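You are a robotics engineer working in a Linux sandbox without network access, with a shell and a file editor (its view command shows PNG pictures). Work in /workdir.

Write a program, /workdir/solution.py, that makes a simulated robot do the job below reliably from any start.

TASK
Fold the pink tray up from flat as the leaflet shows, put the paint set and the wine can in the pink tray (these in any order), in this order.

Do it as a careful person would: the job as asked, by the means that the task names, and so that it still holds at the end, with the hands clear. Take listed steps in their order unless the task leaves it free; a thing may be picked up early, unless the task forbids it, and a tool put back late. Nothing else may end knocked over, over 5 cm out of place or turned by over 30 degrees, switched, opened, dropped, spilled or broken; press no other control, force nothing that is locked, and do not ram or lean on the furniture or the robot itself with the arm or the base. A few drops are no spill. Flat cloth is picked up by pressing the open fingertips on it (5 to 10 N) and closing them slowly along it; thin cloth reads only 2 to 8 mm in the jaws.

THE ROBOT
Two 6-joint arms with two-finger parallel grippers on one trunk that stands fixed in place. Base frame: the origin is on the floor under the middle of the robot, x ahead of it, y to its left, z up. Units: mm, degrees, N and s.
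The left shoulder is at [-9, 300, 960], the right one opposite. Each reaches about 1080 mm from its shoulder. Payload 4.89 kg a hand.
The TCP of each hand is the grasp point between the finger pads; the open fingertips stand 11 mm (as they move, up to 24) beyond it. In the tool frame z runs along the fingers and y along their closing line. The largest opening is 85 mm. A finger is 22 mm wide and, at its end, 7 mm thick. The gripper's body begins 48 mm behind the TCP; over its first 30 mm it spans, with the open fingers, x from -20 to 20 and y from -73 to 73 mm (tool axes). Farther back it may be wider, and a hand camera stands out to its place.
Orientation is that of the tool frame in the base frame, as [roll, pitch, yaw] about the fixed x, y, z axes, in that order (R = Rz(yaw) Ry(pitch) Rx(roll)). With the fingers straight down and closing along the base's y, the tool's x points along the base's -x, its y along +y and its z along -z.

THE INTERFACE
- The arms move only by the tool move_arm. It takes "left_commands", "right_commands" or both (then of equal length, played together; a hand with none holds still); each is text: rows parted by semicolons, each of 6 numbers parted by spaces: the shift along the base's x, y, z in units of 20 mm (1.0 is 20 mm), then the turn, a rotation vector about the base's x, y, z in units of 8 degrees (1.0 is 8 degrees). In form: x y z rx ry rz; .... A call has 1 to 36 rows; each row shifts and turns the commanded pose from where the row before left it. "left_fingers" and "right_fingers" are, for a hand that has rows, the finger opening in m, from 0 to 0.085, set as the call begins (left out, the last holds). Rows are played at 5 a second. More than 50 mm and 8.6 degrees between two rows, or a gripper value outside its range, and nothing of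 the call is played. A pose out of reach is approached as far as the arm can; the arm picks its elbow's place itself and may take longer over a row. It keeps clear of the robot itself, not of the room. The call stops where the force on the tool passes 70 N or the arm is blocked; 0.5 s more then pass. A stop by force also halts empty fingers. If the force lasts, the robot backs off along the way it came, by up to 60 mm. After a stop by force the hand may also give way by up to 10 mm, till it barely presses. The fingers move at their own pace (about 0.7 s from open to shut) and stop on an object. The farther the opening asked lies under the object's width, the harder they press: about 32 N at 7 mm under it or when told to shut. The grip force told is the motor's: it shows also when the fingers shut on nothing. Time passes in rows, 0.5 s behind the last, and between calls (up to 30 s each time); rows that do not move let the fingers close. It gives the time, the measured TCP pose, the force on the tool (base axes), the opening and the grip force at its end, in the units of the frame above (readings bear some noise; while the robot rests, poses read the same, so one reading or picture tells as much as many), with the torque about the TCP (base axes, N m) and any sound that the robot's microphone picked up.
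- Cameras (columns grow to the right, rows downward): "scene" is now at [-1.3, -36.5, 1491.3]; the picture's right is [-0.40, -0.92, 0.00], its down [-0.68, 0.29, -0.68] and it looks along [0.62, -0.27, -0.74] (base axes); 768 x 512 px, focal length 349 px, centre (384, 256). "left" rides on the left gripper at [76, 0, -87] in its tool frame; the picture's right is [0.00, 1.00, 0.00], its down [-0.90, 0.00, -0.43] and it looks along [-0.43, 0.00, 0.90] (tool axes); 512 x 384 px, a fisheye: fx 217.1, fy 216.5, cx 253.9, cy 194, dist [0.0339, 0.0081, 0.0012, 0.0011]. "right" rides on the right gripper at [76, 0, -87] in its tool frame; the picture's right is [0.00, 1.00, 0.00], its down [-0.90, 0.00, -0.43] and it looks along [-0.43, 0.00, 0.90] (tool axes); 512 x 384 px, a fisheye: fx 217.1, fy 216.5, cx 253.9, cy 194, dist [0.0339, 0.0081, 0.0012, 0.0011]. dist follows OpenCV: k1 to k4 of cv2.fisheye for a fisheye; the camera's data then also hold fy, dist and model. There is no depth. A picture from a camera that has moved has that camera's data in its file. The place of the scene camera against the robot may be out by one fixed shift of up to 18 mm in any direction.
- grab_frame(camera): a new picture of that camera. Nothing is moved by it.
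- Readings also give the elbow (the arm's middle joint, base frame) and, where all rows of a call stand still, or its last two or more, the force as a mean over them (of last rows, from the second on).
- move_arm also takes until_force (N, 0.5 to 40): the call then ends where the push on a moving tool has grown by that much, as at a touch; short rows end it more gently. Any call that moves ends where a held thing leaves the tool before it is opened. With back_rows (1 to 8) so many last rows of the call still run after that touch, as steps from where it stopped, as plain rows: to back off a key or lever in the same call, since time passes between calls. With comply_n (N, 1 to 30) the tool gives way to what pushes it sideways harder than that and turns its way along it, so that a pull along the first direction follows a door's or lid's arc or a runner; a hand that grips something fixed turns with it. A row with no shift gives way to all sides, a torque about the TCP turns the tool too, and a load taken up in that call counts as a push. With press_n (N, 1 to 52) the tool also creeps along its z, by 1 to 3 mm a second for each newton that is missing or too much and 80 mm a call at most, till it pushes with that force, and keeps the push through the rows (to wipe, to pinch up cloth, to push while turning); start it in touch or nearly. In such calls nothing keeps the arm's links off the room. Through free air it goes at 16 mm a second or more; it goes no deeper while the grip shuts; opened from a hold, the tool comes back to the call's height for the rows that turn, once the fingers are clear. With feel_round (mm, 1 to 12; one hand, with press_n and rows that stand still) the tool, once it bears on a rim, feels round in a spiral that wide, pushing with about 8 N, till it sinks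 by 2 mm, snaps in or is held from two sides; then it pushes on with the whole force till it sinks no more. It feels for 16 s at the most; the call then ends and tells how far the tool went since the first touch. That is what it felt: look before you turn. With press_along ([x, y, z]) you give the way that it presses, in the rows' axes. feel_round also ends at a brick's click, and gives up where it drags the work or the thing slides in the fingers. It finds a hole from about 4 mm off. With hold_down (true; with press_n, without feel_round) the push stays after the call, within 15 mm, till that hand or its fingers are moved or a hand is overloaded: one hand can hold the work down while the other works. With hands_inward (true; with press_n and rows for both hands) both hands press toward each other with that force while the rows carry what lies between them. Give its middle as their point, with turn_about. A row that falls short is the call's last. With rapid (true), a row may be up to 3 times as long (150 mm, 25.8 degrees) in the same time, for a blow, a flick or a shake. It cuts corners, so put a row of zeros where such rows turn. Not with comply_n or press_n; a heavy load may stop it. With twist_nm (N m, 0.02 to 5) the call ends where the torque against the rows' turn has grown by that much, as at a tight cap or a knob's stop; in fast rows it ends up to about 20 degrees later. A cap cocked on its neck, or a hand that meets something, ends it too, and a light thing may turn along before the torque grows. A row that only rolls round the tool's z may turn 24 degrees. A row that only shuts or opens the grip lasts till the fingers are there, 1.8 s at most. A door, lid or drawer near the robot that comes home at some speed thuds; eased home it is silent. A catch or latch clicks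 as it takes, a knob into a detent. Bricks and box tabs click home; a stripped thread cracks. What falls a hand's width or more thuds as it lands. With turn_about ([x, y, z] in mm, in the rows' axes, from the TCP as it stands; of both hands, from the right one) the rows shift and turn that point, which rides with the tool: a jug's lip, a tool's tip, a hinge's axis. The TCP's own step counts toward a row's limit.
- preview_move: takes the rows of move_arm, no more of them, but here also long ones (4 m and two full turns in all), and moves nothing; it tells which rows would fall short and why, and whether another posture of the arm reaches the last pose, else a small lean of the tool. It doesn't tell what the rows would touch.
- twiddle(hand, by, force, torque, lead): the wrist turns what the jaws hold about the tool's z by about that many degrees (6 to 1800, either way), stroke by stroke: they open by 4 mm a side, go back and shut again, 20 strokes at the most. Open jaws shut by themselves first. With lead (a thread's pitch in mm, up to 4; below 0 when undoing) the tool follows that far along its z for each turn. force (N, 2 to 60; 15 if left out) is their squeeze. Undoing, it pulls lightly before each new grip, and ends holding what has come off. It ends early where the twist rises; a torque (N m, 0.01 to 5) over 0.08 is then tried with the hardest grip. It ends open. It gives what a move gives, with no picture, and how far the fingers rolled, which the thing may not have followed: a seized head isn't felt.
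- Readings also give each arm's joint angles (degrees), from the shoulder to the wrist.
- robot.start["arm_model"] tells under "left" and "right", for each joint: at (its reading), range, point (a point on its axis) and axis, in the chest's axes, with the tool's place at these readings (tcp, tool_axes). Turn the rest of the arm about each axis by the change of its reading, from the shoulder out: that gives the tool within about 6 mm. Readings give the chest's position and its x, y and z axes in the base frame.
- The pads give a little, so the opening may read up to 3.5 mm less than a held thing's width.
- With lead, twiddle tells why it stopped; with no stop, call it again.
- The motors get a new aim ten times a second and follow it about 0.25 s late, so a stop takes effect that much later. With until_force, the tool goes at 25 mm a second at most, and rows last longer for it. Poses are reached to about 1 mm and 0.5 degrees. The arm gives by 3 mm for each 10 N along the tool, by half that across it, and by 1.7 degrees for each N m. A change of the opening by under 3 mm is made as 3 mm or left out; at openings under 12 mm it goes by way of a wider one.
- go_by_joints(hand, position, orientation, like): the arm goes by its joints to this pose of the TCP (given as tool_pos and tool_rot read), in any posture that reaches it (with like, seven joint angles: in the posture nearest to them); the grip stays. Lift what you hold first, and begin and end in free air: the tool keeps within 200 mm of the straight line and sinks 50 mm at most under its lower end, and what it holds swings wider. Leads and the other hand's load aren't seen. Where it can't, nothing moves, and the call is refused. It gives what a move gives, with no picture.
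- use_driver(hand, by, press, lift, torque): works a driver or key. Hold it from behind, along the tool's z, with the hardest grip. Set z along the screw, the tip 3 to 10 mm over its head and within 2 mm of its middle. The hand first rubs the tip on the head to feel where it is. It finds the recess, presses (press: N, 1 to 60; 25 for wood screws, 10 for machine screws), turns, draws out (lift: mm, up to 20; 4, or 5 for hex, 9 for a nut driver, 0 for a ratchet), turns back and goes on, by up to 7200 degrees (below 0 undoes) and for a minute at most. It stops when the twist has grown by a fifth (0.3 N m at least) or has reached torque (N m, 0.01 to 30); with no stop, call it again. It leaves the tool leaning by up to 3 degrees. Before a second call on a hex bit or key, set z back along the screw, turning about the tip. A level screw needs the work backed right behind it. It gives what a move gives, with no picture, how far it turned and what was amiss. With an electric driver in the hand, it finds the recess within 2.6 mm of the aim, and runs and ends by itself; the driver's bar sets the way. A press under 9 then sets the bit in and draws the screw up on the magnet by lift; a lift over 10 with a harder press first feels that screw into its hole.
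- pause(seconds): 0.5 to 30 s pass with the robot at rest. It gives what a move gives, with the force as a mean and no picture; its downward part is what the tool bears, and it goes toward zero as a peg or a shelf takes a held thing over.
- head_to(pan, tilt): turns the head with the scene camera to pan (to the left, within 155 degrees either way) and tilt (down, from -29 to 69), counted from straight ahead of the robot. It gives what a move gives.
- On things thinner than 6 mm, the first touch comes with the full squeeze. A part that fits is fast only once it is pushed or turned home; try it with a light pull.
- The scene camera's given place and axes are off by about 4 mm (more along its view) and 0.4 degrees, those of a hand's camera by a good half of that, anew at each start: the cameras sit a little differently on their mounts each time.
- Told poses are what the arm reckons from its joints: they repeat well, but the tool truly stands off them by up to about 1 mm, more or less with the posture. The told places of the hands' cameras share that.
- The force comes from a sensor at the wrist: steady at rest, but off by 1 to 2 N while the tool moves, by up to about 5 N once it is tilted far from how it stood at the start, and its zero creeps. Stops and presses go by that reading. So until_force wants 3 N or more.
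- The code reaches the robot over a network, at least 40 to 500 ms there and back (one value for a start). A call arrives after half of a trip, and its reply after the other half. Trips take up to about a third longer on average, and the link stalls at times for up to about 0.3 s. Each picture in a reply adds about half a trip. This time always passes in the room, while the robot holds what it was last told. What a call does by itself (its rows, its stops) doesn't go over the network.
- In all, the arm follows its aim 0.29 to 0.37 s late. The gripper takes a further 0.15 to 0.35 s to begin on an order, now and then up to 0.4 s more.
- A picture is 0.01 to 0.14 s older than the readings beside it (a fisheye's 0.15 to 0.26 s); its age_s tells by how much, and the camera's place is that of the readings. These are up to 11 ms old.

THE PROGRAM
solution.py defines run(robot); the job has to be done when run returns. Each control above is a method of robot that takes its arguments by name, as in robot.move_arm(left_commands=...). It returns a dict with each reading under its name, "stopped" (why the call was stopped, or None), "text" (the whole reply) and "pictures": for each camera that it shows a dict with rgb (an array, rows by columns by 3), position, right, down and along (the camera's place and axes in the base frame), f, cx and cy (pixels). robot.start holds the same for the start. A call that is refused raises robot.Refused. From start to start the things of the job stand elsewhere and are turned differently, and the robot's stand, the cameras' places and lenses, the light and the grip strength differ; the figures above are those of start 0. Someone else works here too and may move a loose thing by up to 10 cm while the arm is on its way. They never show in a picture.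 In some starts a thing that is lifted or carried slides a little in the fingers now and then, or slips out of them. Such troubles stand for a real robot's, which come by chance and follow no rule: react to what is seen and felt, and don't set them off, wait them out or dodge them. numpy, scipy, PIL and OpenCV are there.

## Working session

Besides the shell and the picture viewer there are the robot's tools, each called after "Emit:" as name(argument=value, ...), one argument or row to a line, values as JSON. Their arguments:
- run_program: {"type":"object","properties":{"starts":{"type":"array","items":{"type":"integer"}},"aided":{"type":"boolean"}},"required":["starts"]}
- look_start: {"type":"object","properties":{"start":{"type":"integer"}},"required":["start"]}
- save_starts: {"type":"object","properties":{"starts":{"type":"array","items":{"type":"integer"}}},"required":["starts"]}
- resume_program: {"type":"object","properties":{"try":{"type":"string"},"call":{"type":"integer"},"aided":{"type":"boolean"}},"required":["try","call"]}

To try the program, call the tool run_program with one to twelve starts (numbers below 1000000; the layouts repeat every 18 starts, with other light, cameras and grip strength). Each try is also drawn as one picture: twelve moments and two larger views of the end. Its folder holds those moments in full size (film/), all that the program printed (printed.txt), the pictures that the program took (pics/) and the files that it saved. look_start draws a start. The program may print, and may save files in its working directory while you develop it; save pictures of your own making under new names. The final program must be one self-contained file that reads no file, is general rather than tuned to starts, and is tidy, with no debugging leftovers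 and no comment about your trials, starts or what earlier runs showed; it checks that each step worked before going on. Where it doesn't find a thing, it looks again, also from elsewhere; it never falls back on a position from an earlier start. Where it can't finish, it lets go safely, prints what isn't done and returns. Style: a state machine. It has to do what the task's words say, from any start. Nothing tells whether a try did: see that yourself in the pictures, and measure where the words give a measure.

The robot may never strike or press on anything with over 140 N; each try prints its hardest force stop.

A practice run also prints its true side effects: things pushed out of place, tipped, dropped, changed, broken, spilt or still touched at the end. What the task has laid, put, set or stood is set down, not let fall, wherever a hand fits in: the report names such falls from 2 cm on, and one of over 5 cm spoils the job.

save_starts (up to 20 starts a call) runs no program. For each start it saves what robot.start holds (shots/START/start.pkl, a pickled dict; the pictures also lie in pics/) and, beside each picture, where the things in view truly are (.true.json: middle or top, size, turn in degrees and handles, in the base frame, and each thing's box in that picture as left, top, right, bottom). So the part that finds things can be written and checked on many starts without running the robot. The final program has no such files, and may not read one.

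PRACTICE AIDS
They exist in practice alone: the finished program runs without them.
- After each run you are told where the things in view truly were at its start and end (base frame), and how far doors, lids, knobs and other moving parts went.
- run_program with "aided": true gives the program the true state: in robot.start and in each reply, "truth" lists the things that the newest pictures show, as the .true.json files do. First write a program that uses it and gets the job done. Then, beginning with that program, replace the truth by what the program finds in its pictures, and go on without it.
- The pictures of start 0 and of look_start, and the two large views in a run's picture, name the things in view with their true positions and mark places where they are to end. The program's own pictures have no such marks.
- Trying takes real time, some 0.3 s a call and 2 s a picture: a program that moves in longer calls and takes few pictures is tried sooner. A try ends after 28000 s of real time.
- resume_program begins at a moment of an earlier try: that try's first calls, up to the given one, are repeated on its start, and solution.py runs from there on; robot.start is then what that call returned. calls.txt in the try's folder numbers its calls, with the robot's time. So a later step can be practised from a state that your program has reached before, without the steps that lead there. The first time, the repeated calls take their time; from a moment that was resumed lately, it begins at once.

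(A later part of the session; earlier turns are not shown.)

View /tmp/miss_207.png

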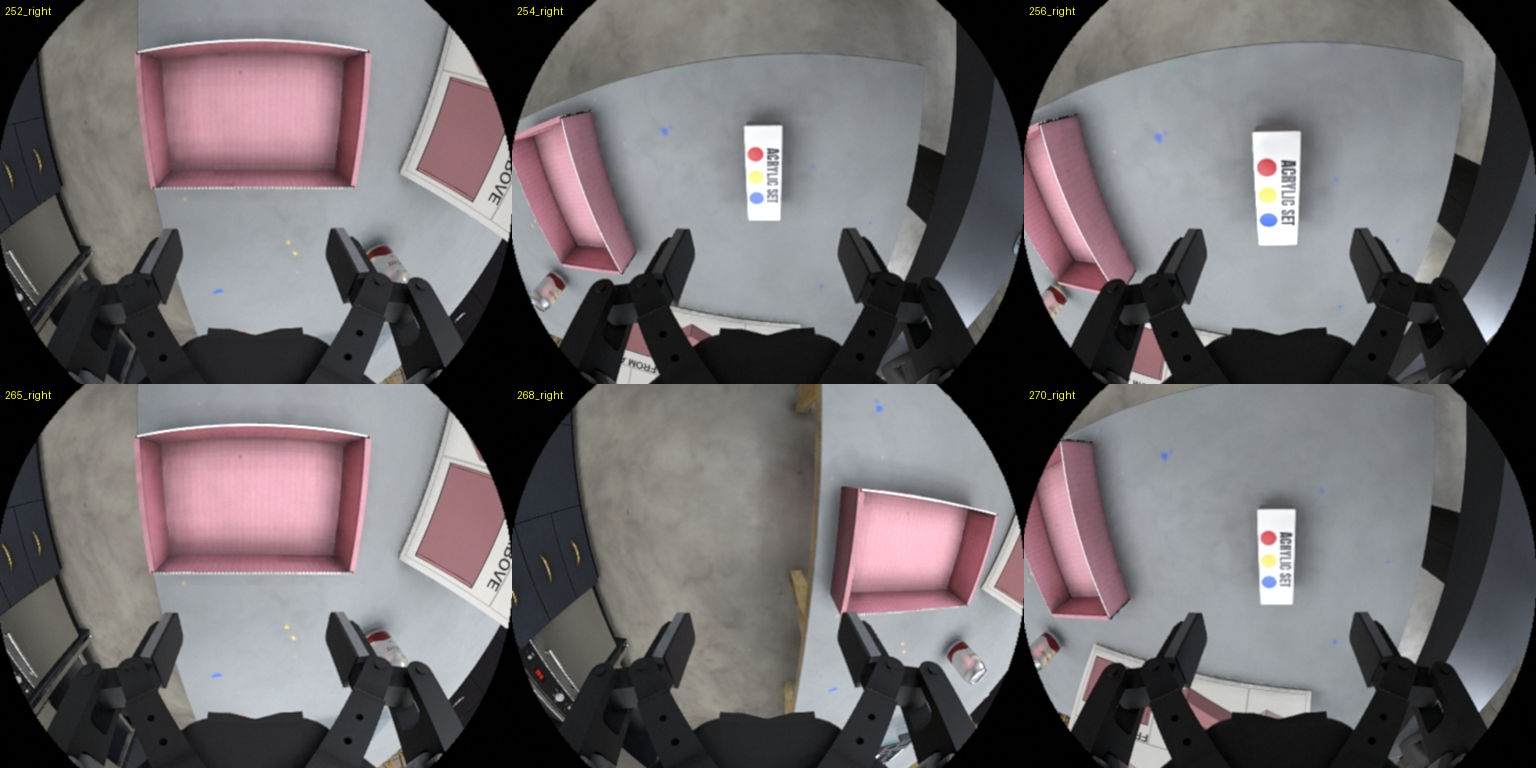

